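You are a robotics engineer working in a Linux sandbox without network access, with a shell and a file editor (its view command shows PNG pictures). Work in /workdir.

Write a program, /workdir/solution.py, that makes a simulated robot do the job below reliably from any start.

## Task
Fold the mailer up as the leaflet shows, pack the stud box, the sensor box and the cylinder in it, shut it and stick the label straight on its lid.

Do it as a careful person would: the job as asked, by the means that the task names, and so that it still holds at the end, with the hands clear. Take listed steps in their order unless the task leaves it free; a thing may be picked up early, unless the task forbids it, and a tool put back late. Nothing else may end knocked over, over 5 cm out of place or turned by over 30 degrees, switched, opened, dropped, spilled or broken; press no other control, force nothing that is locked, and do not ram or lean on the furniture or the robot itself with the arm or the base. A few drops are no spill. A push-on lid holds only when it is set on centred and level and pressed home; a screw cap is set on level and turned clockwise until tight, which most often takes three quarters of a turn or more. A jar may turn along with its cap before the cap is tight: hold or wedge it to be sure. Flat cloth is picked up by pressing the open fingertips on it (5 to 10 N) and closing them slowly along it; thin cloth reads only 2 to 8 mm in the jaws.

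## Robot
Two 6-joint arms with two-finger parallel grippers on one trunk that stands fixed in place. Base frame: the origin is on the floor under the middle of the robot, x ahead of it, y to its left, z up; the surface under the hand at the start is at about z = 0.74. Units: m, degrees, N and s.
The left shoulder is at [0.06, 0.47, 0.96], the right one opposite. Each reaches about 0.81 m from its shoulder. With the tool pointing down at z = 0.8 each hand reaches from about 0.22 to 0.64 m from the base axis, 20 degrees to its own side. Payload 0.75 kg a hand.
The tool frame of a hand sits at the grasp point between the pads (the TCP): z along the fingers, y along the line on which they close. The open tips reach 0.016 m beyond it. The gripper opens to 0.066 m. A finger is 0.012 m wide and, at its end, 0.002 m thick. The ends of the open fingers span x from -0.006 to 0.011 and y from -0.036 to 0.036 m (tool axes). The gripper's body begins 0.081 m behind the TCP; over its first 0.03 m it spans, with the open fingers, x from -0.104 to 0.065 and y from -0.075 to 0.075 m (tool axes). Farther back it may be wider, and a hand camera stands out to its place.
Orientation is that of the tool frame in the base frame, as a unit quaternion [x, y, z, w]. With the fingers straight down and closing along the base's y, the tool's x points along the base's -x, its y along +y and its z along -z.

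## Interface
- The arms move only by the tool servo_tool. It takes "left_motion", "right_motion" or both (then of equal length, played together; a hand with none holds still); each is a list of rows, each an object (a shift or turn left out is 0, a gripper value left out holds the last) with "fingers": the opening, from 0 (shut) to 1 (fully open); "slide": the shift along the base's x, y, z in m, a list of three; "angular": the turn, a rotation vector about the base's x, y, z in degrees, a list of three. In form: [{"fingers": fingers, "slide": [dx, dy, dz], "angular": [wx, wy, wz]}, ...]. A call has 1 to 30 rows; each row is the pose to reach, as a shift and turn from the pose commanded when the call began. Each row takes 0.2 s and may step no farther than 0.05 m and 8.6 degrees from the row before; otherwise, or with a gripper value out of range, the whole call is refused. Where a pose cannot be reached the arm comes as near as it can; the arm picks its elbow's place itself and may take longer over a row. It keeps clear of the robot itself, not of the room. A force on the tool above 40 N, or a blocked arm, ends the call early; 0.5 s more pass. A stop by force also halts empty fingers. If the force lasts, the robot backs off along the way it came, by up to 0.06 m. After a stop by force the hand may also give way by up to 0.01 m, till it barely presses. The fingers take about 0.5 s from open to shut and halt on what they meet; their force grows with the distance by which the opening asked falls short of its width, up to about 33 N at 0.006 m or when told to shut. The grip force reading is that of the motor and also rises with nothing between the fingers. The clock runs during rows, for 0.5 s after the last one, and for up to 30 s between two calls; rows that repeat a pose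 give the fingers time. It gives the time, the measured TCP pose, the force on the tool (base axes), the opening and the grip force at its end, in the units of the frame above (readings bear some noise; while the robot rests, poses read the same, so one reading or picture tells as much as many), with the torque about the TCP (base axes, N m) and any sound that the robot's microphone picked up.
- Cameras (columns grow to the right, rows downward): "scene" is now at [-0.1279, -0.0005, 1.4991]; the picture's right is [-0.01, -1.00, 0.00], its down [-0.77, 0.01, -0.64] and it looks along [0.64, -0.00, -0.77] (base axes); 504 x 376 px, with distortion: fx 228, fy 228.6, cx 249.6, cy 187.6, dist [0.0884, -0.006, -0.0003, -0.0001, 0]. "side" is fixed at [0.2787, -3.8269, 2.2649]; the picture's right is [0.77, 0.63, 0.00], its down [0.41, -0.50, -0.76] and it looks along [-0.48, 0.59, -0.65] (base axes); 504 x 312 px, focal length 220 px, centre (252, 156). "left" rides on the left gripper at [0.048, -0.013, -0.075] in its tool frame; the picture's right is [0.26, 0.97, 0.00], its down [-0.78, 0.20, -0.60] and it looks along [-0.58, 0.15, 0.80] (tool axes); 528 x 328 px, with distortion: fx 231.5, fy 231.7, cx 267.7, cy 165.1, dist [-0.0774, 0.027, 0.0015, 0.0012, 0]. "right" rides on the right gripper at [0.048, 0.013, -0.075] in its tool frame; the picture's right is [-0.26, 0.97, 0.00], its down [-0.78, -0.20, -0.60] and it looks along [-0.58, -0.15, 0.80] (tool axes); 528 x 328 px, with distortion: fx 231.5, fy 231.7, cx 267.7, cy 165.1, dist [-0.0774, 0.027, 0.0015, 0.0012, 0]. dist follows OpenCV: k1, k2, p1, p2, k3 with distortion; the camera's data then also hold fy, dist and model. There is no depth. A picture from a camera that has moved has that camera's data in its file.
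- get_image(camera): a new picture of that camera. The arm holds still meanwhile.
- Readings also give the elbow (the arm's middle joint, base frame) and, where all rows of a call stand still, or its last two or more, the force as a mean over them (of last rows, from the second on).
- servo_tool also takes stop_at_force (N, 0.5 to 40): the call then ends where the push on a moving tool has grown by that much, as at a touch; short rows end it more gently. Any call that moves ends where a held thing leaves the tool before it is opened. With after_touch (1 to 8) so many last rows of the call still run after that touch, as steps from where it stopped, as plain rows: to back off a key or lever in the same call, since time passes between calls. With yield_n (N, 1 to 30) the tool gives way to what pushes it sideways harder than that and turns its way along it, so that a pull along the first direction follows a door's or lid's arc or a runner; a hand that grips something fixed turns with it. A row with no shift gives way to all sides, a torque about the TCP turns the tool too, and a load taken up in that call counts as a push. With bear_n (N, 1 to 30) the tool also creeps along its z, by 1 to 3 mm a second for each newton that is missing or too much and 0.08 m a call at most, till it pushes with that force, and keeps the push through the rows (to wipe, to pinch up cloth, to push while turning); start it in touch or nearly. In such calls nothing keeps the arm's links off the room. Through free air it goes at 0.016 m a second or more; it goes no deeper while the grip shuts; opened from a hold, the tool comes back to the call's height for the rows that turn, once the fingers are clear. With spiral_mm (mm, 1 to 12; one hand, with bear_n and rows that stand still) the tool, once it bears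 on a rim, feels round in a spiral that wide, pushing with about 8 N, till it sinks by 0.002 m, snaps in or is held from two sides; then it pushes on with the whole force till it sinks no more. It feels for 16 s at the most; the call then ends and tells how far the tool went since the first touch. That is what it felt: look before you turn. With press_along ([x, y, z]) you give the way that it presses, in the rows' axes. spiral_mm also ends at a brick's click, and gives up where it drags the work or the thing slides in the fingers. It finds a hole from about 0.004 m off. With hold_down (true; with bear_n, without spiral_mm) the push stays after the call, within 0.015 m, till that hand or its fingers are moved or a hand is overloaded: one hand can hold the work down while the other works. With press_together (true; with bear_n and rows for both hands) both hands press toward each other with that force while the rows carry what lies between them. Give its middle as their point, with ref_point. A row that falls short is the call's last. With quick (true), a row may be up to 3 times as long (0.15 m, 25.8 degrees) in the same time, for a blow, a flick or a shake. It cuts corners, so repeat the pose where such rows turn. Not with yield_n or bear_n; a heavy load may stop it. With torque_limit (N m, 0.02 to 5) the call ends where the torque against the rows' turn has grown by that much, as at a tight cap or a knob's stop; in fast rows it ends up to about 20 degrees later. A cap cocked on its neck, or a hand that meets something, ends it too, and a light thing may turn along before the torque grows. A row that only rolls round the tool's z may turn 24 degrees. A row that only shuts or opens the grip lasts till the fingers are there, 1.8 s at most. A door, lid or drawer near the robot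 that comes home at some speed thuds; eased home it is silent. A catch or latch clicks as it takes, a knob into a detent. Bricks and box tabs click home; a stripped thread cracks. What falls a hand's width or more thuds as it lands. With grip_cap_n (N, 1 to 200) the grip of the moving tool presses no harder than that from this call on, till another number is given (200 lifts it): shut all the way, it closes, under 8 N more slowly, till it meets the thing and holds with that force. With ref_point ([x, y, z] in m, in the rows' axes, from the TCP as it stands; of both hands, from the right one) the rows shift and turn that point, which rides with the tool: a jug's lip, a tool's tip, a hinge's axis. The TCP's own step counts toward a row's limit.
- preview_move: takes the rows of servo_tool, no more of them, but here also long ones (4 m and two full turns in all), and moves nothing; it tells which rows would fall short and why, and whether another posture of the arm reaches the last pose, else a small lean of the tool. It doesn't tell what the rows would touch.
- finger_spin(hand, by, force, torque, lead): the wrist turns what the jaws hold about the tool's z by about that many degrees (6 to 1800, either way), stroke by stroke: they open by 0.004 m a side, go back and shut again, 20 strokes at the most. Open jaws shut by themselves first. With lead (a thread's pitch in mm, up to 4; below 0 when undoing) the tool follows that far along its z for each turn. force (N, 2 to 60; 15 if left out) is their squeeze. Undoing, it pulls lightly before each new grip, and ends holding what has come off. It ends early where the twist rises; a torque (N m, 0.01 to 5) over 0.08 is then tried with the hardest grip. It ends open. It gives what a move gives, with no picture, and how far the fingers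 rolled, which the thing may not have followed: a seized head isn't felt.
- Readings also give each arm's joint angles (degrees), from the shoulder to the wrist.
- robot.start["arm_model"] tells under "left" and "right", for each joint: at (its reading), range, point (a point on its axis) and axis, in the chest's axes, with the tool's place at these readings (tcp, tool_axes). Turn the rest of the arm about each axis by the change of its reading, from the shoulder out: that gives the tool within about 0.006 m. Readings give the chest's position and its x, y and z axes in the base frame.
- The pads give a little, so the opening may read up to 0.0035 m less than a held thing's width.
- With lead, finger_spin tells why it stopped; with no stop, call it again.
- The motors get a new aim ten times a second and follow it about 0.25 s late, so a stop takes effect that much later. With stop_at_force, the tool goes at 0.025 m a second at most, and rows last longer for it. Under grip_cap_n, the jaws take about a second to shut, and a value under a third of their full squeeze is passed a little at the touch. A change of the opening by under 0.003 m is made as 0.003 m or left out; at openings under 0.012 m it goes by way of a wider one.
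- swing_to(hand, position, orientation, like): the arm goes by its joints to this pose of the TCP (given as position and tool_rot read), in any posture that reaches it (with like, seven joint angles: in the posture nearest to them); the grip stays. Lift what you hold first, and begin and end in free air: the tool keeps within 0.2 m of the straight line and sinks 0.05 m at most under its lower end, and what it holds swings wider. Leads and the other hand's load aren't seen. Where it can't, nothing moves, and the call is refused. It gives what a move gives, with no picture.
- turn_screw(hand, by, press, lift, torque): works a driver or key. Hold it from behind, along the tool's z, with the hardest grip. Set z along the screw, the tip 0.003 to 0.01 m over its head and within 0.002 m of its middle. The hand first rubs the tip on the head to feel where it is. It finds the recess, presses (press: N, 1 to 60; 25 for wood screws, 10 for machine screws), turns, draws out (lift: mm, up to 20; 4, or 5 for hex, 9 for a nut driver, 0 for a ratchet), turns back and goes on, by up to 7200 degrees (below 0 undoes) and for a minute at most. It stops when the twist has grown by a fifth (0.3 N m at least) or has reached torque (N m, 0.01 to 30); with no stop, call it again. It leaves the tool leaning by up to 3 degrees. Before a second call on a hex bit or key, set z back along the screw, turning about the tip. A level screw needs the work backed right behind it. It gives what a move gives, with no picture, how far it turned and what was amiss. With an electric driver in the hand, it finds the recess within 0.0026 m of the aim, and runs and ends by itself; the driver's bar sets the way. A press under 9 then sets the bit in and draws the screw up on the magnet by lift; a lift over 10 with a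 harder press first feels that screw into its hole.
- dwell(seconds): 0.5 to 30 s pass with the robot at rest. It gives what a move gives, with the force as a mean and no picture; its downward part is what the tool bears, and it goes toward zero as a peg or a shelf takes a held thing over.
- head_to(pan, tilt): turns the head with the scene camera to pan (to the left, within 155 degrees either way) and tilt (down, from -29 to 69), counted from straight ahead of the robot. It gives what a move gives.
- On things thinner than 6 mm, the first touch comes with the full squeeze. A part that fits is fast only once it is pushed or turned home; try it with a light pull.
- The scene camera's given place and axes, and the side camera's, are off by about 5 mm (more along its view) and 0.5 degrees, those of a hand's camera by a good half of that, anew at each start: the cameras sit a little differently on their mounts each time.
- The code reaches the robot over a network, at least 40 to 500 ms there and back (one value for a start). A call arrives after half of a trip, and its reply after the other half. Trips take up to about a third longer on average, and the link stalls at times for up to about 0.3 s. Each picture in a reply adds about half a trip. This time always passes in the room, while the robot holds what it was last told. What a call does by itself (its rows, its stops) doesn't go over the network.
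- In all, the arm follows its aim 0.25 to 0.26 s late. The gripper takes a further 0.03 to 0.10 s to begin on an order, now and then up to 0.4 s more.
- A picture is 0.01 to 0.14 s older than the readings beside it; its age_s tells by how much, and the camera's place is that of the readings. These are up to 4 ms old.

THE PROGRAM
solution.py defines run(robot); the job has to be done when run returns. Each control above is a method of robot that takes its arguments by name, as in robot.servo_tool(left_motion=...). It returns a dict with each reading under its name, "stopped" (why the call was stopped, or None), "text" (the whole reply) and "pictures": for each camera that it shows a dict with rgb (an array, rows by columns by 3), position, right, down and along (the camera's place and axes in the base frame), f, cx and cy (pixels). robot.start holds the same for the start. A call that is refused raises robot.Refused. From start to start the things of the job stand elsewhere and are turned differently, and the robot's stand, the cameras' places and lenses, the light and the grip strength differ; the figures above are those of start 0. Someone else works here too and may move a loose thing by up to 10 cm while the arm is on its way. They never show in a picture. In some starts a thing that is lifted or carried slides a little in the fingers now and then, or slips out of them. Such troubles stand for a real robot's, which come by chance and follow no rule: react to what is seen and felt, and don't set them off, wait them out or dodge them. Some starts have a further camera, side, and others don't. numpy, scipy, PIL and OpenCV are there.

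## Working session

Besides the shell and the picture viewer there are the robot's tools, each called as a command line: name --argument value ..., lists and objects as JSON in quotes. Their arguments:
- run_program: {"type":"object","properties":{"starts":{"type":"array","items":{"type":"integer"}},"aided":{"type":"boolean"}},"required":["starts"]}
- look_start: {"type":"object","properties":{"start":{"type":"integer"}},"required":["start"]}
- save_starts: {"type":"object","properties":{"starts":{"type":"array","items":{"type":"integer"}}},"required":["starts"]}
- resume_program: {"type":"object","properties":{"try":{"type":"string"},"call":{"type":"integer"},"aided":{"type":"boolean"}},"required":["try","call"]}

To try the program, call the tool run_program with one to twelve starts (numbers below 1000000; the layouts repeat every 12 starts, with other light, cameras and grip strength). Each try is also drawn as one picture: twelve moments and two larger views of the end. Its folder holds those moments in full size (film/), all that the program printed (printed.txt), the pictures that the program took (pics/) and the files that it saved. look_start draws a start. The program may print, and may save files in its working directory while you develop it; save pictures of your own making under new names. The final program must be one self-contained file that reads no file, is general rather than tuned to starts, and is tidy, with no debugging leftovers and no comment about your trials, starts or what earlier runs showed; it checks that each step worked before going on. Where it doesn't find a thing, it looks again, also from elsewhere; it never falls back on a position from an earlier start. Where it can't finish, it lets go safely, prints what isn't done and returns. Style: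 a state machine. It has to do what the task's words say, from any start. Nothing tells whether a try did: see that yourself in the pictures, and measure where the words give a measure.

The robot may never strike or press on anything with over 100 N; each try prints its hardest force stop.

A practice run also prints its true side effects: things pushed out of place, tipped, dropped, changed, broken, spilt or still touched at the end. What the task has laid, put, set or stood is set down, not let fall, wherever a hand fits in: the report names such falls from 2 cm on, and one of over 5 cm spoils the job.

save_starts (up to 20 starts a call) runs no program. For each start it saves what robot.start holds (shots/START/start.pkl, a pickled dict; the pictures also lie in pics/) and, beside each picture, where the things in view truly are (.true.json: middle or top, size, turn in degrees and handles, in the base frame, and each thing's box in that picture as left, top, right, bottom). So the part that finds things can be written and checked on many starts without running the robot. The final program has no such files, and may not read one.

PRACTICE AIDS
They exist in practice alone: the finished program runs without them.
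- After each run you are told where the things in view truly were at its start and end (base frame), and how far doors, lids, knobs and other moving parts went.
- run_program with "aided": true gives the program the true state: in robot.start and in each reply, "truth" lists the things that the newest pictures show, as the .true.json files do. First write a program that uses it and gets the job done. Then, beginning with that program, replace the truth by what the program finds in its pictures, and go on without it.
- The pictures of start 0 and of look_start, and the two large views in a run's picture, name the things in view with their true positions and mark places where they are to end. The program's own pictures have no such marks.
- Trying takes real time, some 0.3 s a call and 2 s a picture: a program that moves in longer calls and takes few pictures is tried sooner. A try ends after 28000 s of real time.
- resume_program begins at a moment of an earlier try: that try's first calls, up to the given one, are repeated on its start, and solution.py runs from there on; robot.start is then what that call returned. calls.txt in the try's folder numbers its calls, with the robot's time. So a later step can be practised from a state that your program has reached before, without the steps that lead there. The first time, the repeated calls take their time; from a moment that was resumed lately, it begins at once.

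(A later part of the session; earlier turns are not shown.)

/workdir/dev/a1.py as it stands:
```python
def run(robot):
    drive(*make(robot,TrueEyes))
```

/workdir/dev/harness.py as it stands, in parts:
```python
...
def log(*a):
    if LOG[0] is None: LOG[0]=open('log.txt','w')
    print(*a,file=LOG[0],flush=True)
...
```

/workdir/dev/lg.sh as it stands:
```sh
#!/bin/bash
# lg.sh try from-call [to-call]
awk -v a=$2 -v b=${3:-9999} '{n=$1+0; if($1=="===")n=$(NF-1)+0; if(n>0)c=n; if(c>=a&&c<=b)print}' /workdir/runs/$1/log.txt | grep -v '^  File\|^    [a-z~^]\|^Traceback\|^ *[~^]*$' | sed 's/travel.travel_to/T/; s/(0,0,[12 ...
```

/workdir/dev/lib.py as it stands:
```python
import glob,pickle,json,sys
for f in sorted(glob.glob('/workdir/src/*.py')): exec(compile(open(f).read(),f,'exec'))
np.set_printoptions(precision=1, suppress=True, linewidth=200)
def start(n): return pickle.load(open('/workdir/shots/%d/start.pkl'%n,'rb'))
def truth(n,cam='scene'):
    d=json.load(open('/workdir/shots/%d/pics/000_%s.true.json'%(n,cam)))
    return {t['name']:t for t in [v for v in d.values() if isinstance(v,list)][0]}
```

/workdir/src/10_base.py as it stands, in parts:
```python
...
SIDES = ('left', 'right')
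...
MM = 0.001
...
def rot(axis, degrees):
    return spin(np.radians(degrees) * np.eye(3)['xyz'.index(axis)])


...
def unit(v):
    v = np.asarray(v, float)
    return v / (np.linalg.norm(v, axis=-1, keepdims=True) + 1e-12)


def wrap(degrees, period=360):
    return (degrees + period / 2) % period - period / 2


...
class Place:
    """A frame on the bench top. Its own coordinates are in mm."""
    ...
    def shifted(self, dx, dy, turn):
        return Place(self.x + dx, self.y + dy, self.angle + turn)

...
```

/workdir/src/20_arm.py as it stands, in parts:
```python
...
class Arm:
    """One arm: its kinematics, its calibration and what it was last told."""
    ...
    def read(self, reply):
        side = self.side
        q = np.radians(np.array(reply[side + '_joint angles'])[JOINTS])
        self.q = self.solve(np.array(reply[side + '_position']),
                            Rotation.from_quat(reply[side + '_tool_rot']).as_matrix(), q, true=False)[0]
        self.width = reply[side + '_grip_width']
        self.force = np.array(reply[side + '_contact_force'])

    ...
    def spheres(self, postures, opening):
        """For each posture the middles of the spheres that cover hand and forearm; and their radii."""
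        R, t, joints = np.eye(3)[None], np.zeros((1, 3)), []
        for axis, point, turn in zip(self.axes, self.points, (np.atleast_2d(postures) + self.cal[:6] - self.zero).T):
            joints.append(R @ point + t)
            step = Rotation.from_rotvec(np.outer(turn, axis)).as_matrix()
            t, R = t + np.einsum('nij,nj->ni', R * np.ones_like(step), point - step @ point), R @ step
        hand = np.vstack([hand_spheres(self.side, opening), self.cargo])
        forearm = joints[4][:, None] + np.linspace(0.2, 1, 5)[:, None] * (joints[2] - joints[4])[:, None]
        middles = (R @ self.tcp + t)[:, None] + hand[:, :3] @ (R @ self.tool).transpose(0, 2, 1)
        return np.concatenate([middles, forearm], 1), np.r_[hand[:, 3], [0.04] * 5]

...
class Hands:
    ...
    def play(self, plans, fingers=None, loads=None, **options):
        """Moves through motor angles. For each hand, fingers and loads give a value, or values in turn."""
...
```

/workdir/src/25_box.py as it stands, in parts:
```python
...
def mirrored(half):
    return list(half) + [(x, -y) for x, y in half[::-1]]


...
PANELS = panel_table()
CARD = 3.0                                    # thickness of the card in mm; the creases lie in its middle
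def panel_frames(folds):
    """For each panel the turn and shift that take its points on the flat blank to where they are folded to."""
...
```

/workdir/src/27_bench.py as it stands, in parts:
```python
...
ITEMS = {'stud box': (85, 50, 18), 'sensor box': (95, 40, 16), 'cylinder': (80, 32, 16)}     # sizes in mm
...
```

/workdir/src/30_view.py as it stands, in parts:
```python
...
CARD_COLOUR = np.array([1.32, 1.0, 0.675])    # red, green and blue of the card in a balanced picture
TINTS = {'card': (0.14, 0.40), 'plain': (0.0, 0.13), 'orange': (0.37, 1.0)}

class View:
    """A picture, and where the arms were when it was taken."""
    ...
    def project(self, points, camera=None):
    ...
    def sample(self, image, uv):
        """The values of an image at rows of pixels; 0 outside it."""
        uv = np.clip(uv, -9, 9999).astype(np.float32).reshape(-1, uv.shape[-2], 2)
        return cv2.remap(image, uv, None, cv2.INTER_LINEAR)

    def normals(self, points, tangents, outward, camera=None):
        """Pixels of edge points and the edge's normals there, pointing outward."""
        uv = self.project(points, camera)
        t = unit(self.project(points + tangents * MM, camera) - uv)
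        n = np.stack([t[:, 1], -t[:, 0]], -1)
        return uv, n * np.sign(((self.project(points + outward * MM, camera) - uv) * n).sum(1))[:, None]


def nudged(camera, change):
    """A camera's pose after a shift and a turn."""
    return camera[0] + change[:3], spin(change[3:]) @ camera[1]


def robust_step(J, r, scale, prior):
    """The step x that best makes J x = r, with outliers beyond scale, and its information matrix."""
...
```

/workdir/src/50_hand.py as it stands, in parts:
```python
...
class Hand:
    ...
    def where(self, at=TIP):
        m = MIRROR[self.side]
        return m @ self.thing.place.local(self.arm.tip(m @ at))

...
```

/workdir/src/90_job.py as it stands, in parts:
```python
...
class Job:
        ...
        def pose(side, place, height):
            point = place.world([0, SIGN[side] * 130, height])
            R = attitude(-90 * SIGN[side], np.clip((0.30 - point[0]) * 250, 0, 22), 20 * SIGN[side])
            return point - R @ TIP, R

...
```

View /workdir/pics/a.png

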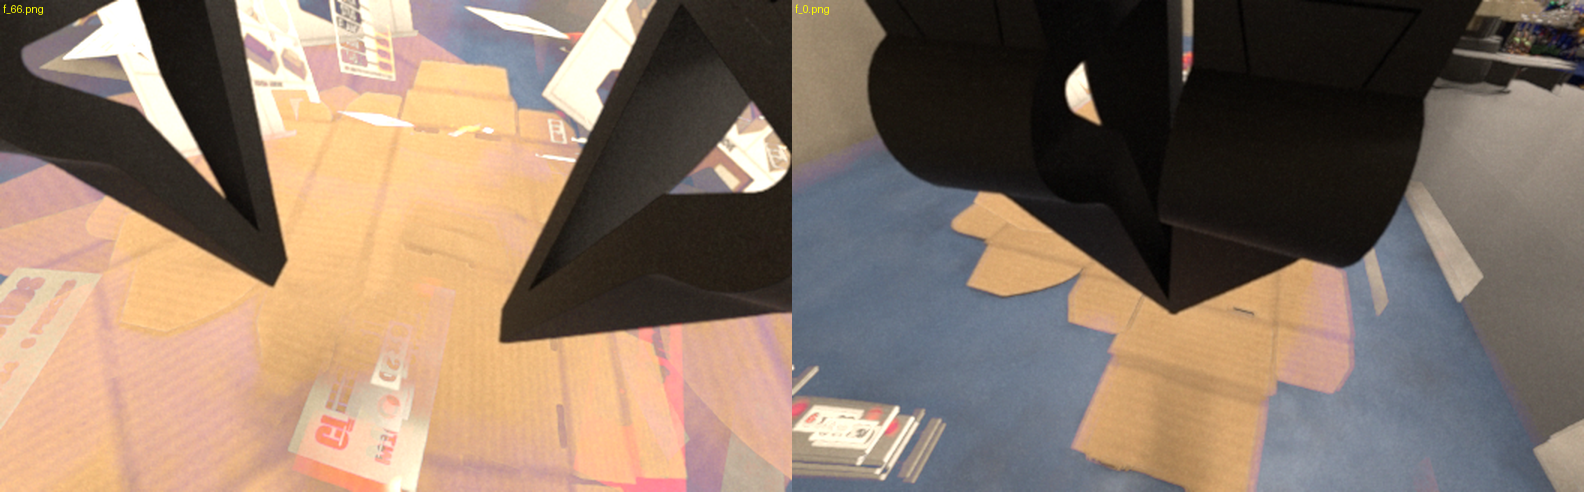

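```bash
cd /workdir; python3 - <<'E'
import re
s=open('src/30_view.py').read()
s=s.replace("""TINTS = {""","""DECK_EDGE = (0.145, 0.90)                     # x and z of the edge that hides the near bench from the scene camera
FINGER_HULL = np.array([(-2, 0, 16), (8.5, 0, 16), (8.5, 2, 16), (-30, 0, -50), (-30, 27, -62), (10, 0, -62), (27, 4, -42),
                        (27, 25, -42), (16, 33, -42), (25, 33, -58)])
TINTS = {""")
open('src/30_view.py','w').write(s)
E
cat > src/33_shape.py <<'E'


# ---------------------------------------------------------------- shapes in pictures

class Shape:
    """Flat convex plates of one colour. They are posed by frames: a turn and a shift for each plate."""

    def __init__(self, colour, outlines, thickness, step, keep=lambda x, y: True):
        self.colour, self.half = colour, thickness / 2 * MM
        self.bounds = np.zeros((len(outlines), max(map(len, outlines)), 3))
        rows = []
        for plate, outline in enumerate(outlines):
            corners = np.array(outline, float)
            for k, (a, b) in enumerate(zip(corners, np.roll(corners, -1, 0))):
                along = unit(b - a)
                out = np.array([along[1], -along[0]])
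                out *= np.sign(out @ (a - corners.mean(0)))
                self.bounds[plate, k] = (*out, -out @ a * MM)
                n = round(np.linalg.norm(b - a) / step)
                rows += [(plate, *p * MM, 0, *along, 0, *out, 0) for p in np.linspace(a, b, 2 * n + 1)[1::2] if keep(*p)]
        rows = np.array(rows)
        self.plates, self.points, self.tangents, self.outward = rows[:, 0].astype(int), rows[:, 1:4], rows[:, 4:7], rows[:, 7:]

    def rim(self, frames, view, camera):
        """The edges that a view shows: their plates, points on those, ways along and across, and which lie on the outline."""
        (R, t), c = frames, camera[0]
        turns = R[self.plates]
        points, along, outward = (np.einsum('nij,nj->ni', turns, v) for v in (self.points, self.tangents, self.outward))
        rays = points + t[self.plates] - c
        across = unit(np.cross(along, rays))
        across *= np.where((across * outward).sum(1) < 0, -1, 1)[:, None]
        face = self.half * np.sign((across * turns[:, :, 2]).sum(1))[:, None]
        reach = np.linalg.norm(rays, axis=1)
        probes = (rays + face * turns[:, :, 2] + across * (2 * reach / view.lens[0])[:, None]) @ R
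        eyes = np.einsum('pij,pi->pj', R, c - t)[:, None]
        s = -eyes[..., 2] / (probes[..., 2] + 1e-12)
        hits = (eyes + s[..., None] * probes)[..., :2] @ self.bounds[:, :, :2].transpose(0, 2, 1) + self.bounds[:, None, :, 2]
        behind = np.where((hits <= 0).all(2) & (s > 0), (s - 1) * reach, np.inf)
        gap, level = behind.min(0), np.abs((R[behind.argmin(0), :, 2] * turns[:, :, 2]).sum(1)) > 0.9
        seen = (gap > np.where(level, 12 * MM, -5 * MM - 4 * reach / view.lens[0])) & (rays @ camera[1][:, 2] > 0.03)
        seen &= np.abs((along * rays).sum(1)) < 0.95 * reach
        return self.plates[seen], (self.points + face * [0, 0, 1])[seen], along[seen], across[seen], np.isinf(gap[seen])

    @staticmethod
    def placed(frames, plates, points):
        return np.einsum('nij,nj->ni', frames[0][plates], points) + frames[1][plates]

    def match(self, frames, view, colour):
        """How well a view bears out the edges: the colour has to end at the outline, and the shade to change at the rest."""
        plates, points, along, across, outline = self.rim(frames, view, view.camera)
        if not len(plates):
            return 0.0
        points = self.placed(frames, plates, points)
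        uv, n = view.normals(points, along, across)
        pixel = np.linalg.norm(points - view.camera[0], axis=1) / view.lens[0]
        line = uv[:, None] + (np.maximum(3 * MM / pixel, 1.2)[:, None] * [-2.5, -1, 1, 2.5])[..., None] * n[:, None]
        kind, shade = view.sample(colour, line), np.log(view.sample(view.gray, line) + 8)
        known = view.sample(view.clear, line).min(1)
        edge = np.where(outline, kind @ [0.25, 0.25, -0.25, -0.25] - 0.25,
                        np.minimum(np.abs(shade[:, 1] - shade[:, 2]) / 0.2, 1) * 0.5 * (kind.min(1) > 0) - 0.2)
        return float(known @ (edge + 0.5 * np.minimum(kind[:, 0], 0)))

    def edges(self, frames, view, camera, colour, radius):
        """Seeks the edges within a radius (m). Gives plates, points, pixels, normals, offsets and weights of those found."""
        plates, points, along, across, outline = self.rim(frames, view, camera)
        if not len(plates):
            return plates, points, np.zeros((0, 2)), np.zeros((0, 2)), np.zeros(0), np.zeros(0)
        world = self.placed(frames, plates, points)
        uv, n = view.normals(world, along, across, camera)
        pixel = np.linalg.norm(world - camera[0], axis=1) / view.lens[0]
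        limit = np.clip(radius / pixel, 1.5, 20)
        s = np.arange(-np.ceil(limit.max()) - 2, np.ceil(limit.max()) + 2.1, 0.5)
        line = uv[:, None] + s[None, :, None] * n[:, None]
        kind, clear, rgb = (view.sample(image, line) for image in (colour, view.clear, view.rgb))
        slope = np.linalg.norm(rgb[:, 5:-3] - rgb[:, 3:-5], axis=2)
        fits = np.where(outline[:, None], kind[:, 8:] < 0.1, (kind[:, 8:] > 0) & (slope > 0.08 * rgb[:, 4:-4].mean(2)))
        fits &= (kind[:, :-8] > 0.1) & (clear[:, 8:] > 0.9) & (np.abs(s[4:-4]) <= limit[:, None])
        score = slope * fits * np.exp(-0.5 * (s[4:-4] / limit[:, None]) ** 2)
        peak = np.clip(score.argmax(1), 1, score.shape[1] - 2)
        a, b, c = (slope[np.arange(len(peak)), peak + k] for k in (-1, 0, 1))
        offset = s[4:-4][peak] + 0.25 * np.clip((c - a) / np.maximum(2 * b - a - c, 1e-3), -2, 2)
        weight = np.where(outline, 1, 0.5) / np.hypot(0.4, 1.0 * MM / pixel)
        found = score.max(1) > 1.5
        return [v[found] for v in (plates, points, uv, n, offset, weight)]

    def fit(self, pose, mean, spread, views, radii, start=None, play=None):
        """The values, near mean, for which the frames pose(values) best fit the edges in the views.

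        Each camera may shift and turn by its play. Also gives the cameras' changes and the information matrix."""
        count, colours = len(mean), [view.colour(self.colour) for view in views]
        spread = np.r_[spread, np.ravel([play or CAMERA_PLAY[view.name] for view in views])]
        mean = np.r_[mean, np.zeros(6 * len(views))]
        x = mean.copy()
        x[:count] = x[:count] if start is None else start
        for radius in radii:
            frames, J, r = pose(x[:count]), [], []
            others = [pose(x[:count] + 1e-3 * step) for step in np.diag(spread[:count])]
            for k, (view, colour) in enumerate(zip(views, colours)):
                own = slice(count + 6 * k, count + 6 * k + 6)
                camera = nudged(view.camera, x[own])
                plates, points, uv, n, offset, weight = self.edges(frames, view, camera, colour, radius * MM)
                moves = [view.project(self.placed(f, plates, points), camera) for f in others]
                moves += [view.project(self.placed(frames, plates, points), nudged(view.camera, x[own] + 1e-3 * step))
                          for step in np.diag(spread[own])]
                rows = np.zeros((len(uv), len(x)))
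                rows[:, np.r_[:count, own]] = (((np.array(moves) - uv) * n).sum(2) * weight * 1e3).T
                J.append(rows / SAMPLE_NOISE)
                r.append(offset * weight / SAMPLE_NOISE)
            J, r, z = np.vstack(J), np.concatenate(r), (x - mean) / spread
            z, information = robust_step(J, r + J @ z, max(1.0, radius / 4) / SAMPLE_NOISE, np.eye(len(x)))
            x = mean + z * spread
        return x[:count], x[count:].reshape(-1, 6), information / np.outer(spread, spread)

    def seek(self, frames, place, views, xs, ys, turns):
        """Tries the posed shape at many shifts and turns. Gives the share of the outline that fits best, and that place."""
        grid = np.stack(np.meshgrid(xs, ys, [0.0], indexing='ij'), -1).reshape(-1, 1, 3)
        scores, total = np.zeros((len(turns), len(grid))), 0
        for view in views:
            colour = view.colour(self.colour)
            for i, turn in enumerate(turns):
                R = rot('z', turn)
                turned = R @ frames[0], (frames[1] - place.origin) @ R.T + place.origin
                plates, points, _, across, outline = self.rim(turned, view, view.camera)
                pick = np.flatnonzero(outline)[::1 + outline.sum() // 60]
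                points, across = self.placed(turned, plates[pick], points[pick]), across[pick] * 1.5 * (xs[1] - xs[0])
                for chunk in np.array_split(np.arange(len(grid)), 1 + len(grid) // 4000) if len(pick) else ():
                    inner, outer = (view.sample(colour, view.project(grid[chunk] + points + d * across)) for d in (-1, 1))
                    scores[i, chunk] += (inner + np.minimum(inner, 0) - outer * (inner > 0)).mean(1) / 2
        i, k = np.unravel_index(scores.argmax(), scores.shape)
        return scores[i, k], place.shifted(*grid[k, 0, :2], turns[i])


SAMPLE_NOISE = 2.5                            # edge points err together, so each counts for less
CAMERA_PLAY = {name: [shift * MM] * 3 + [np.radians(turn)] * 3
               for name, shift, turn in (('scene', 1.5, 0.1), ('left', 1.5, 0.4), ('right', 1.5, 0.4))}
MAILER = Shape('card', [panel[3] for panel in PANELS.values()], CARD, 8,
               lambda x, y: not (abs(y) > 229 and 15 < abs(x) < 45 or x < -119 and abs(y) < 13))


def mailer_frames(place, folds):
    R, t = map(np.array, zip(*panel_frames(folds).values()))
    return place.R @ R, place.world(t + R[:, :, 2] * CARD / 2)


def rectangle(length, width):
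    return mirrored([(-length / 2, width / 2), (length / 2, width / 2)])


def cuboid(colour, size):
    """The shape of a block that stands on the bench, and its faces' frames."""
    length, width, height = size
    faces = [(np.eye(3), [0, 0, height], length, width)]
    for s in (1, -1):
        faces += [(rot('y', 90), [s * length / 2, 0, height / 2], height, width),
                  (rot('x', 90), [0, s * width / 2, height / 2], length, height)]
    return (Shape(colour, [rectangle(*face[2:]) for face in faces], 0, 6),
            np.array([face[0] for face in faces]), np.array([face[1] for face in faces]))
E
sed -n '/^# -* calibration/,$p' old/src_ctx9/30_view.py | sed '1i\\n' > src/37_cal.py
cat > dev/vis.py <<'E'
exec(open('/workdir/dev/lib.py').read())
TRUE={'back wall':'back','front wall':'front','lid':'lid','tuck flap':'flap','outer wall':'outer','wall top':'top','inner wall':'inner','lid wing':'wing'}
def short(n): return ''.join(w[0] for w in n.split()).capitalize() if ' ' in n else n[:2]
def tfolds(truth,since=-1):
    o={}
    for n,t in truth.items():
        if 'now' in t and n.startswith('mailer ') and t['n']>=since:
            n=n[7:]; p=''
            if n.startswith(('left','right')): p,n=n.split(' ',1); p+=' '
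            o[p+TRUE.get(n,n)]=t['now']
    return o
def tplace(t,turn=0): return Place(*t['centre'][:2],wrap(t['yaw']+turn))
ARMS={}
def load(run,n):
    d=pickle.load(open('/workdir/runs/%s/see_%04d.pkl'%(run,n),'rb')); k=int(run.split('start')[1].split('_')[0])
    if k not in ARMS:
        st=start(k) if k<32 else start(k%12); ARMS[k]={s:Arm(st,s) for s in SIDES}
    for s,(q,cal,w,l) in d['arms'].items(): a=ARMS[k][s]; a.q,a.cal,a.width,a.load=q,cal.copy(),w,l
    d['A']=ARMS[k]; return d
def sees(run,tag=None):
    for f in sorted(glob.glob('/workdir/runs/%s/see_*.pkl'%run)):
        d=load(run,int(f[-8:-4]))
        if tag is None or d['tag'] in tag.split(): yield d
def draw(view,shape=None,frames=None,camera=None,S=2,crop=None):
    im=np.clip(view.rgb*1.3,0,255)*(0.45+0.55*view.clear[...,None]); im[...,1]+=25*(1-view.clear); c=camera or view.camera
    if view.name=='scene':
        S=S*3; m=view.project(frames[1].mean(0) if crop is None else crop,c); o=np.clip(m-[88,60],0,[504-176,376-110]).astype(int); im=im[o[1]:o[1]+110,o[0]:o[0]+176]
    else: o=np.zeros(2)
    im=cv2.resize(im.astype(np.uint8),None,fx=S,fy=S,interpolation=cv2.INTER_CUBIC)[:328*S//(3 if view.name=='scene' else 1)].copy()
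    if shape:
        pl,p,_,_,out=shape.rim(frames,view,c)
        for (u,v),k in zip((view.project(shape.placed(frames,pl,p),c)-o+.5)*S-.5,out):
            if abs(u)+abs(v)<1e4: cv2.circle(im,(int(u*16),int(v*16)),20,(0,255,0) if k else (255,0,255),-1,cv2.LINE_AA,4)
    return im if view.name=='scene' else im[::-1,::-1]
def sheet(T,c,out='/workdir/pics/a.png',width=1600):
    T=list(T)
    while len(T)%c: T.append(T[0]*0)
    im=np.vstack([np.hstack(T[i:i+c]) for i in range(0,len(T),c)])[...,::-1]; cv2.imwrite(out,cv2.resize(im,None,fx=min(1,width/im.shape[1]),fy=min(1,width/im.shape[1]),interpolation=cv2.INTER_AREA))
E
cat > dev/v2.py <<'E'
exec(open('dev/vis.py').read())
import time
T=[]
for n in (119,231,260,506):
    d=load('084_start3',n); F=mailer_frames(Place(*d['mailer']),{**d['folds'],**tfolds(d['truth'])})
    for c,p,_ in d['views']:
        t=time.time(); v=View(p,d['A'],c); t1=time.time(); col=v.colour('card'); t2=time.time(); m=MAILER.match(F,v,col); print(n,c,m,t1-t,t2-t1,time.time()-t2); T.append(draw(v,MAILER,F))
sheet(T,3); print(len(MAILER.points))
E
python3 dev/v2.py
```

```text
119 left 36.17714083404098 0.012391090393066406 0.001634359359741211 0.0016777515411376953
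119 right 5.0354079841234665 0.010878324508666992 0.0015621185302734375 0.0017077922821044922
119 scene 117.76350633051811 0.014956474304199219 0.0013720989227294922 0.0016014575958251953
231 left 26.851828880800607 0.009116411209106445 0.0013380050659179688 0.001861572265625
231 right 8.200000360608101 0.00907754898071289 0.0013580322265625 0.0015158653259277344
231 scene 102.42062072541611 0.013763427734375 0.0014235973358154297 0.0016260147094726562
260 left 26.974136123872615 0.009934663772583008 0.001270294189453125 0.0015406608581542969
260 right 5.604201331734657 0.009184598922729492 0.0011684894561767578 0.0013782978057861328
260 scene 87.1549361912341 0.01267385482788086 0.0015053749084472656 0.0016186237335205078
506 left 58.103827485822244 0.009688615798950195 0.0010941028594970703 0.0015406608581542969
506 right 67.39903669161762 0.009101629257202148 0.0011174678802490234 0.0014095306396484375
506 scene 114.17339661285851 0.011922836303710938 0.0012323856353759766 0.001542806625366211
717
```

View /workdir/pics/a.png

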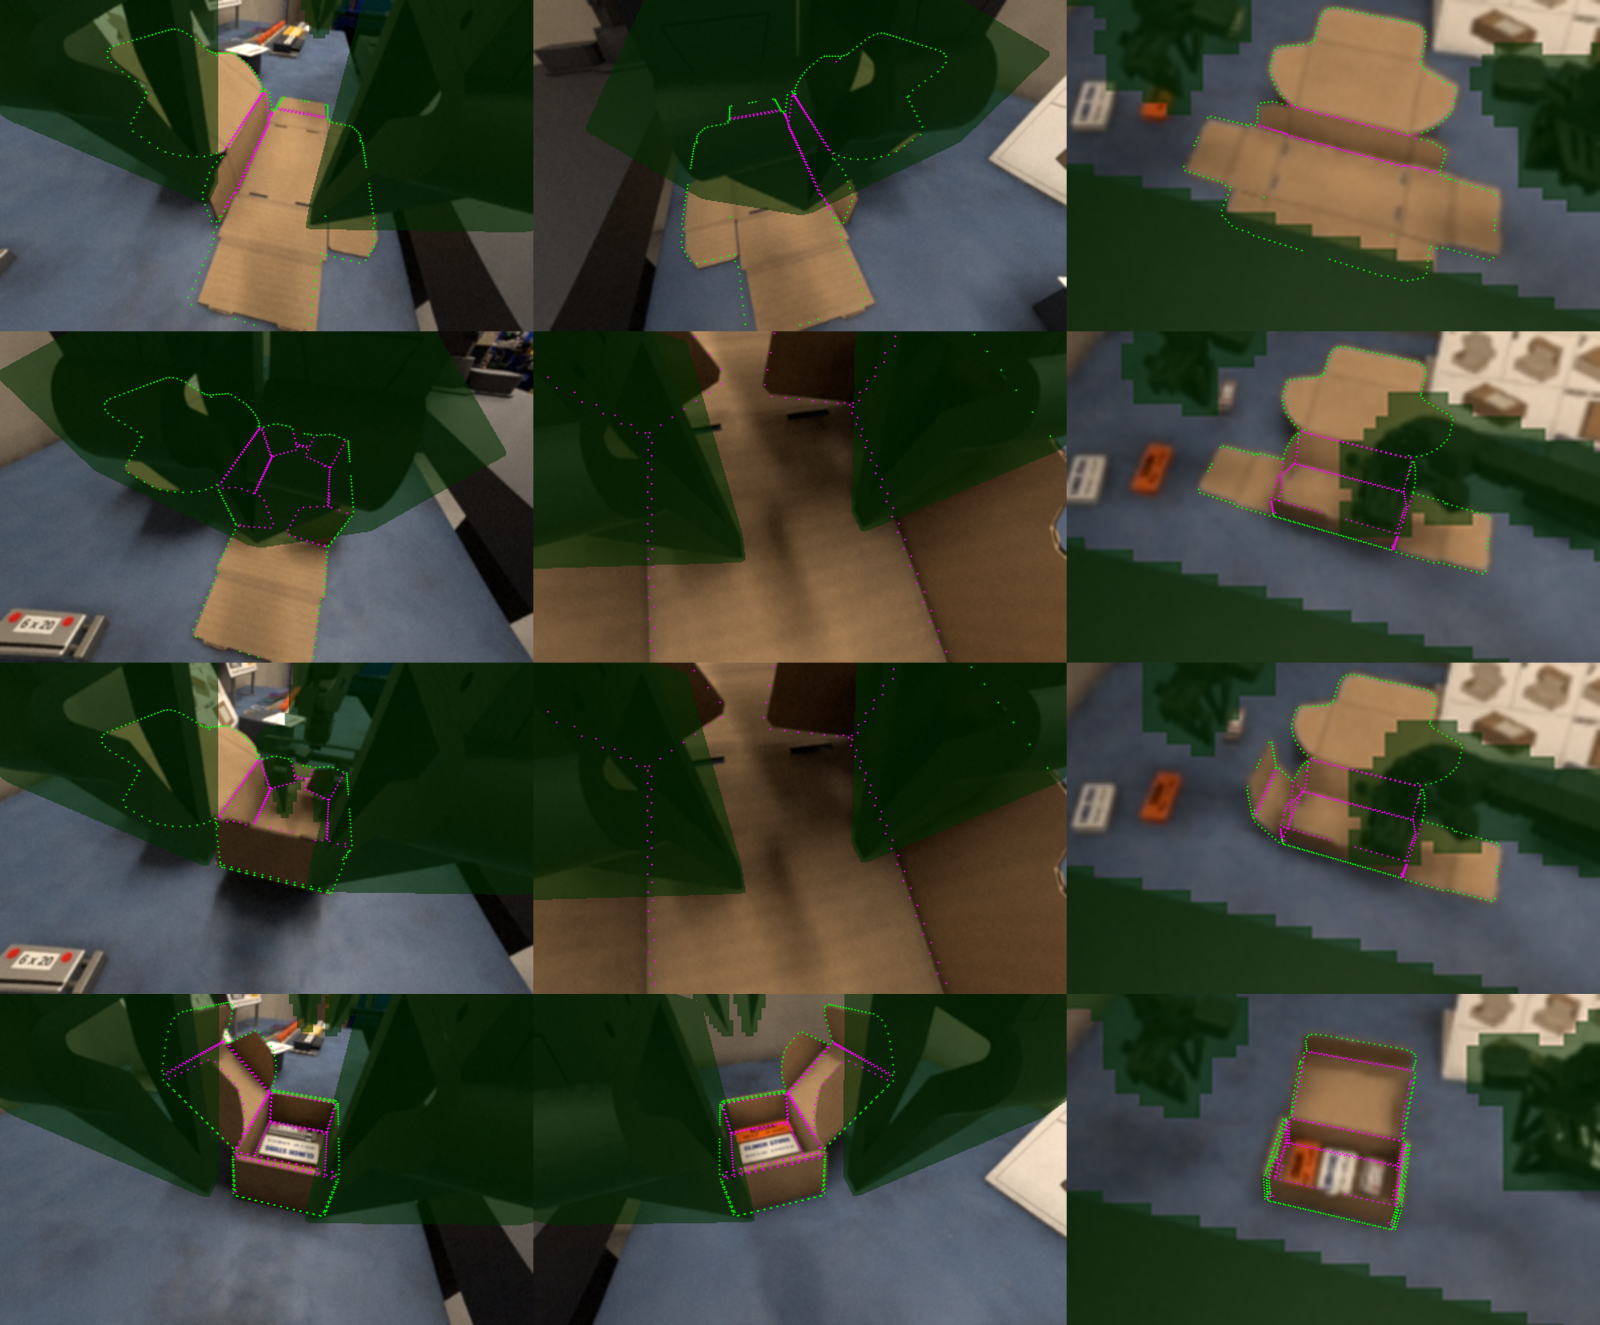

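```bash
cd /workdir; cat > dev/v3.py <<'E'
exec(open('dev/vis.py').read())
from scipy.optimize import minimize
D=[]
for d in sees('084_start3'):
    for c,p,_ in d['views']:
        if c!='scene':
            v=View(p,d['A'],c); a=d['A'][c]; pp,R=a.pose(v.q); cam=((v.camera[0]-pp)@R,R.T@v.camera[1]); D.append((c,round(a.width*1000),v,cam))
G={}
for c,w,v,cam in D: G.setdefault((c,w),[]).append((v,cam))
G={k:g for k,g in G.items() if len(g)>=3}; print({k:len(g) for k,g in G.items()})
M={k:(np.max([np.maximum(v.gray,v.rgb[...,2]*1.25) for v,_ in g],0)) for k,g in G.items()}
def mask(k,H):
    v,cam=G[k][0]; m=np.zeros((328,528),np.uint8)
    for s in (1,-1):
        for h in H: cv2.fillConvexPoly(m,cv2.convexHull(np.round(v.project((np.array(h)*MM+[0,k[1]*MM/2,0])*[1,s,1],cam)).astype(np.int32)),1)
    return m
H=eval(sys.argv[1]); T=[]
for k in list(G)[:12]:
    im=np.repeat(np.clip(M[k]*2,0,255)[...,None],3,2).astype(np.uint8); m=mask(k,H); im[m-cv2.erode(m,np.ones((3,3)))>0]=(255,0,0); T.append(im[::-1,::-1])
sheet(T,3)
E
python3 dev/v3.py "[[(-2,0,16),(8.5,0,16),(8.5,2,16),(-17,1,-40),(-20,5,-62),(24,25,-42),(12,36,-42),(10,36,-62),(10,0,-62)],[(27,3,-44),(27,27,-44),(18,27,-38),(27,30,-56),(10,30,-62),(10,0,-62)]]"
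```

```text
{('left', 66): 10, ('right', 66): 6, ('left', 55): 4, ('left', 0): 6, ('right', 0): 11, ('left', 38): 3, ('left', 44): 7, ('right', 54): 6, ('right', 2): 3, ('right', 30): 3, ('left', 9): 4, ('right', 20): 4}
```

View /workdir/pics/a.png

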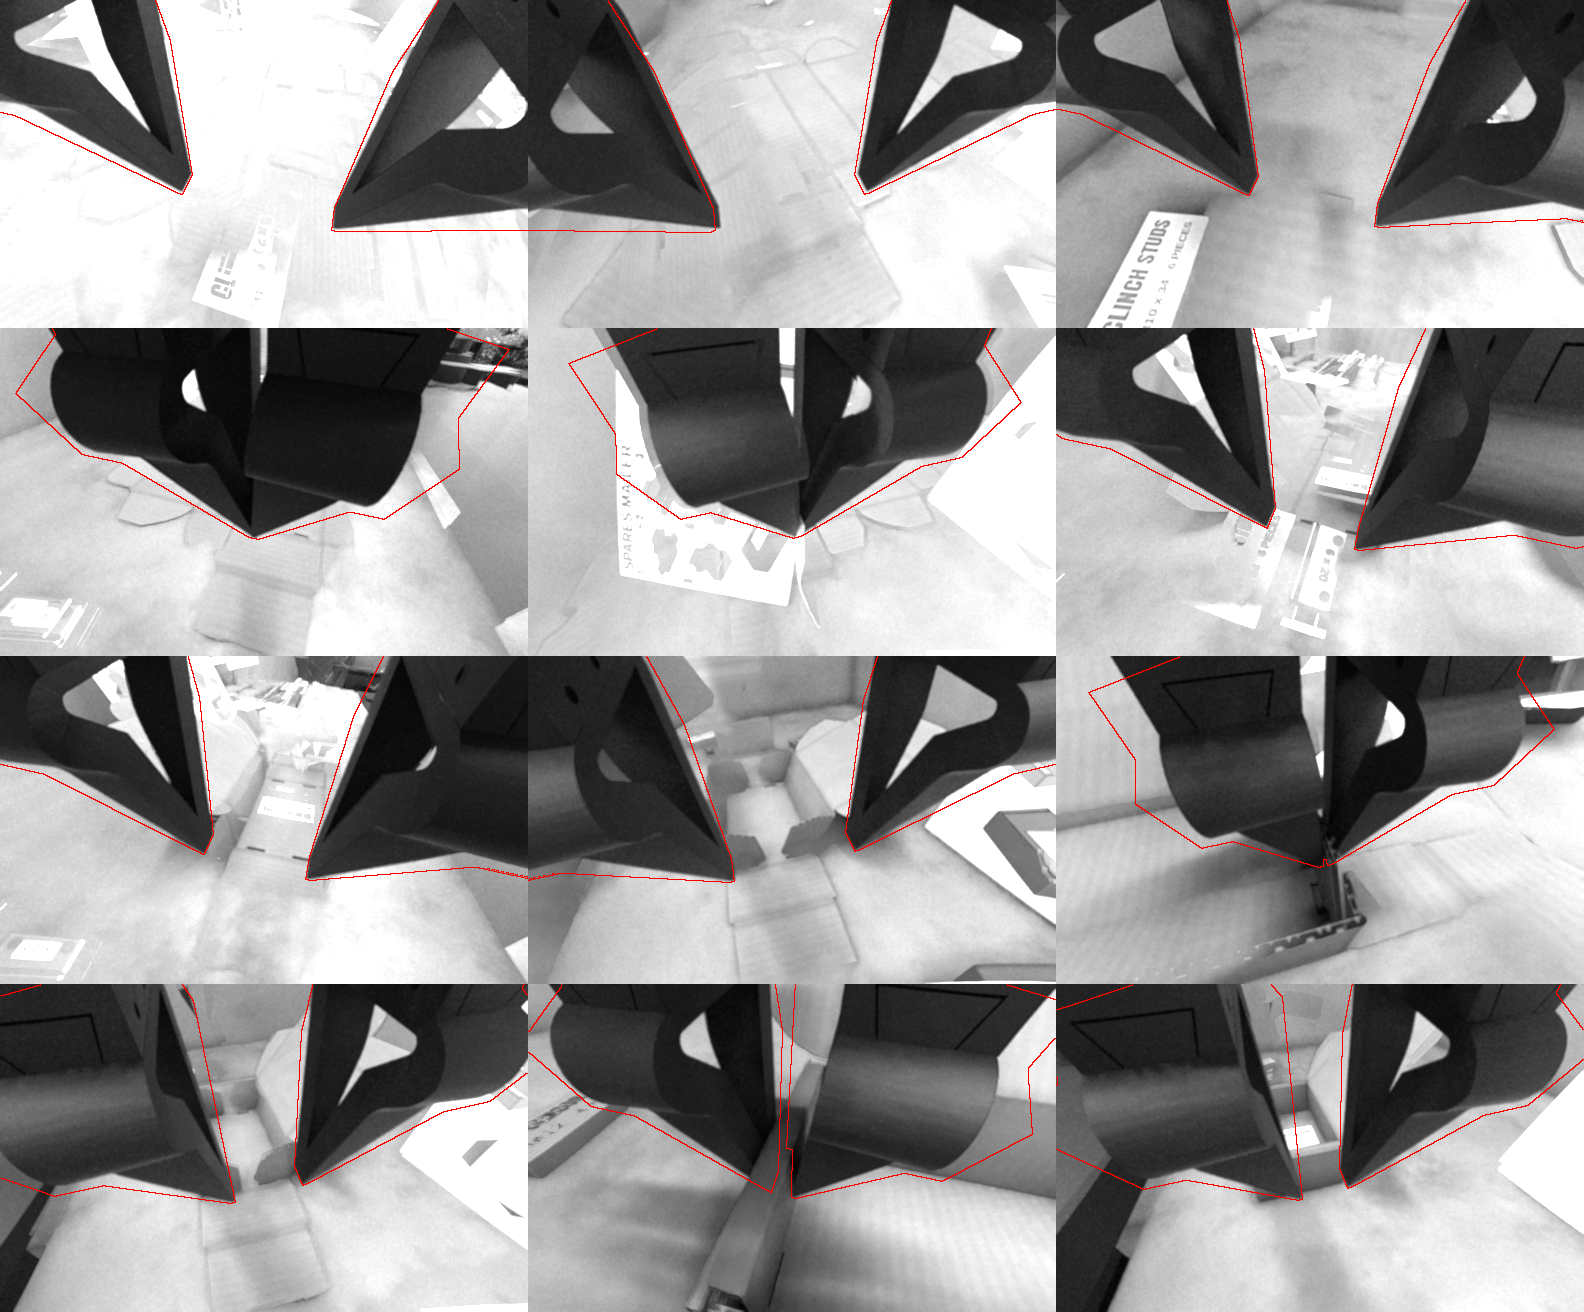

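```bash
cd /workdir; cat > dev/v4.py <<'E'
exec(open('dev/vis.py').read())
import os
for run in sorted(os.listdir('runs')):
    if run<'070' or not glob.glob('runs/%s/see_*'%run): continue
    last={}; o=[]
    for d in sees(run):
        for k in ('mailer','stud box','sensor box','cylinder','label'):
            if k in d['truth']:
                t=d['truth'][k]; p=np.array(t['centre'][:2]+[t['yaw']])
                if k in last and np.hypot(*(p-last[k])[:2])>.012 and not (k=='mailer' and d['tag']=='mailer' and d['extra']==[] ) and d['tag'] not in('helditem','held'):
                    b=d['items'].get(k) if k in ITEMS else d['mailer'] if k=='mailer' else d['label']
                    if not b or np.hypot(b[0]-p[0],b[1]-p[1])>.015: o.append('%d %s %s %s'%(d['n'],d['tag'],k,((p-last[k])*[1000,1000,1]).round()))
                last[k]=p
    print(run,' ; '.join(o))
E
python3 dev/v4.py; grep -il 'moved\|someone' runs/08*/*.txt | head; ls runs/084_start1 | grep -v 'pkl' 
```

```text
070_start0 
070_start11 
070_start4 
070_start8 
071_start0 
071_start11 
071_start4 
071_start8 
072_start8 
073_start2 62 mailer sensor box [ 5. 81. -2.]
073_start4 
073_start8 
073_start9 176 mailer mailer [50.  7.  5.]
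074_start2 217 mailer mailer [ 20. -14. -10.]
074_start4 190 mailer mailer [21. -9. -9.]
074_start8 
074_start9 
075_start4 229 mailer mailer [-82. -37.  39.]
076_start4 
077_start4 
078_start4 419 packed stud box [ -79. -337.   56.] ; 434 packed sensor box [  36. -345.  -49.] ; 449 packed cylinder [-181. -346.   84.]
082_start4 
083_start4 
084_start0 
084_start1 436 mailer stud box [-91. -96.  12.] ; 436 mailer sensor box [-199. -178.    3.]
084_start3 580 mailer label [-113.  336.   17.]
084_start5 
084_start6 120 mailer mailer [-55.  -9.   2.]
084_start7 500 mailer cylinder [ -2. -12. 357.]
calls.txt
film
film.png
log.txt
pics
printed.txt
solution.py
```

```bash
cd /workdir; python3 - <<'E'
exec(open('dev/vis.py').read())
import os
# start truth versus first later sightings, to spot outside moves
for run in sorted(os.listdir('runs')):
    if run<'070' or not glob.glob('runs/%s/see_*'%run): continue
    k0=int(run.split('start')[1]); T0=truth(k0); o=[]; last={k:np.array(T0[k]['centre'][:2]+[T0[k]['yaw']]) for k in ('stud box','sensor box','cylinder','label','mailer') if k in T0}
    D=list(sees(run))
    if D[0]['n']>5: continue
    for d in D:
        for k in last:
            if k in d['truth'] and (k!='mailer' or d['n']<45):
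                t=d['truth'][k]; p=np.array(t['centre'][:2]+[t['yaw']])
                if np.hypot(*(p-last[k])[:2])>.006 and d['n']<400: o.append('%d %s:%s %s %s'%(d['n'],d['tag'][:4],str(d['extra'])[:4],k[:4],((p-last[k])*[1000,1000,1]).round().astype(int)))
                last[k]=p
    print(run,' ; '.join(o))
E
W=160 dev/lg.sh 073_start2 24 64 | head -50
```

```text
070_start0 41 item:stud stud [-61  65   0]
070_start11 39 item:stud stud [  7 105   0] ; 54 item:sens sens [  8  42 -22] ; 71 item:cyli cyli [42 18  0]
070_start4 40 item:stud stud [159  69   1]
070_start8 
071_start0 41 item:stud stud [-62  63   0] ; 58 item:sens sens [-8 74 -1]
071_start11 37 item:stud stud [  7 105   0] ; 52 item:sens sens [  9  44 -23] ; 67 item:cyli cyli [61 21  0]
071_start4 41 item:stud stud [159  69   0]
071_start8 
073_start2 42 item:cyli cyli [43  1  0] ; 62 mail:[] sens [ 5 81 -2]
073_start4 40 item:stud stud [161  71   0]
073_start8 
073_start9 42 item:cyli cyli [49 70  0]
074_start2 39 item:cyli cyli [42  2  0] ; 54 item:sens sens [ 8 84  0] ; 69 item:stud stud [53 54  1]
074_start4 42 item:stud stud [179  50   1]
074_start8 
074_start9 41 item:cyli cyli [47 71  0]
084_start0 41 item:stud stud [-60  64   0] ; 55 item:sens sens [-25  76   0]
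084_start1 40 item:sens sens [153  64   0] ; 54 item:stud stud [ 1 56  0]
084_start3 42 item:sens sens [-6 63  0] ; 57 item:cyli cyli [-21  82   1]
084_start5 
084_start6 42 item:cyli cyli [33 60 -1]
084_start7 42 item:cyli cyli [100   9   0]
25 survey.travel_to m(7,8,1,a-0,t0)  | r(22,-432,238)e(1,-0,-2)f(3,1,0)w66
cal (0.2837, 0.0020, -4.7) ([(0.2890, 0.0065, -5.1)], {'left': 5, 'right': 5}, np.float64(1.7373780126527296)) (0.2910, 0.0090, -5.0)
=== make room call 25 t=56
26 T m  | l(200,329,72)e(-0,0,-3)f(-7,2,1)w66
   item cylinder (0.5180, 0.3165, 50.0) True
28 make_room.take_item m  | l(201,330,29)e(0,1,-1)f(2,-1,1)w47
32 make_room.take_item m  | l(202,329,9)e(1,0,2)f(3,-0,2)w47
33 take_item.grip m  | l(202,330,8)e(2,1,2)f(2,0,10)w32
34 step.make_room m  | l(200,330,33)e(-0,1,-1)f(-1,0,-4)w32
35 step.make_room m  | l(237,339,14)e(-5,3,-2)f(-6,1,1)w32
36 settle.settle !l:cylinder -9 m  | l(248,335,19)e(6,-2,3)f(-7,1,1)w32
37 settle.settle !l:cylinder -9 m  | l(241,336,14)e(-2,-0,-2)f(7,-1,-4)w32
38 settle.settle !l:cylinder -9 m  | l(243,336,18)e(1,-0,2)f(-2,1,-4)w32
39 step.make_room m  | l(242,337,9)e(0,0,2)f(2,0,7)w32
40 release_item.grip m  | l(242,337,7)e(-0,1,0)f(-0,-0,2)w47
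41 release_item.back_off m  | l(240,337,91)e(-2,1,-1)f(-1,-0,-3)w47
   item cylinder (0.5610, 0.3175, 50.0) True
=== make room call 42 t=90
44 T m  | l(55,314,76)e(1,0,1)f(6,-2,-1)w66
   item sensor box (0.3710, 0.3145, -90.0) True
46 make_room.take_item m  | l(54,315,31)e(-0,1,1)f(1,-0,1)w55
48 make_room.take_item m  | l(53,312,6)e(-1,-2,-0)f(0,0,2)w55
49 take_item.grip m  | l(54,312,6)e(-1,-2,-1)f(1,-1,8)w39
50 step.make_room m  | l(53,312,33)e(-1,-2,-1)f(-1,0,-4)w39
   [51] stopped in row 6 (left hand): the held thing left the tool; the commanded pose is now the measured one
51 step.make_room m  | l(56,398,17)e(-0,0,0)f(1,-0,1)w18
52 recover.relax !l:sensor box -10 m  | l(56,398,17)e(0,-0,-0)f(1,-0,1)w0
53 recover.grip !l:sensor box -10 m  | l(56,398,17)e(0,0,0)f(1,-0,0)w25
54 recover.back_off m  | l(53,398,84)e(-3,-0,-3)f(-1,-0,-3)w25
55 recover.relax m  | r(16,-448,233)e(0,0,-1)f(2,1,3)w66
56 recover.grip m  | r(16,-448,232)e(-0,-0,-1)f(2,1,2)w66
57 recover.back_off m  | r(14,-444,301)e(-1,-1,-3)f(0,-0,-2)w66
58 recover.travel_to m  | l(-57,421,239)e(-1,1,-1)f(4,-2,1)w66
59 recover.travel_to m  | r(21,-437,238)e(1,-1,-2)f(0,1,2)w66
62 SEE  m  | r(21,-437,238)e(1,-1,-2)f(0,1,2)w66
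=== make room call 62 t=129
63 T !l:deck -5 m  | l(-85,320,73)e(-1,0,-2)f(1,-0,2)w66
   item stud box (0.2310, 0.3445, -79.0) True
   [65] left hand out of reach, approached as far as the arm can: row 2 (row 2: the arm would meet the robot's body; short by 0.016 m and 0.0 degrees)
```

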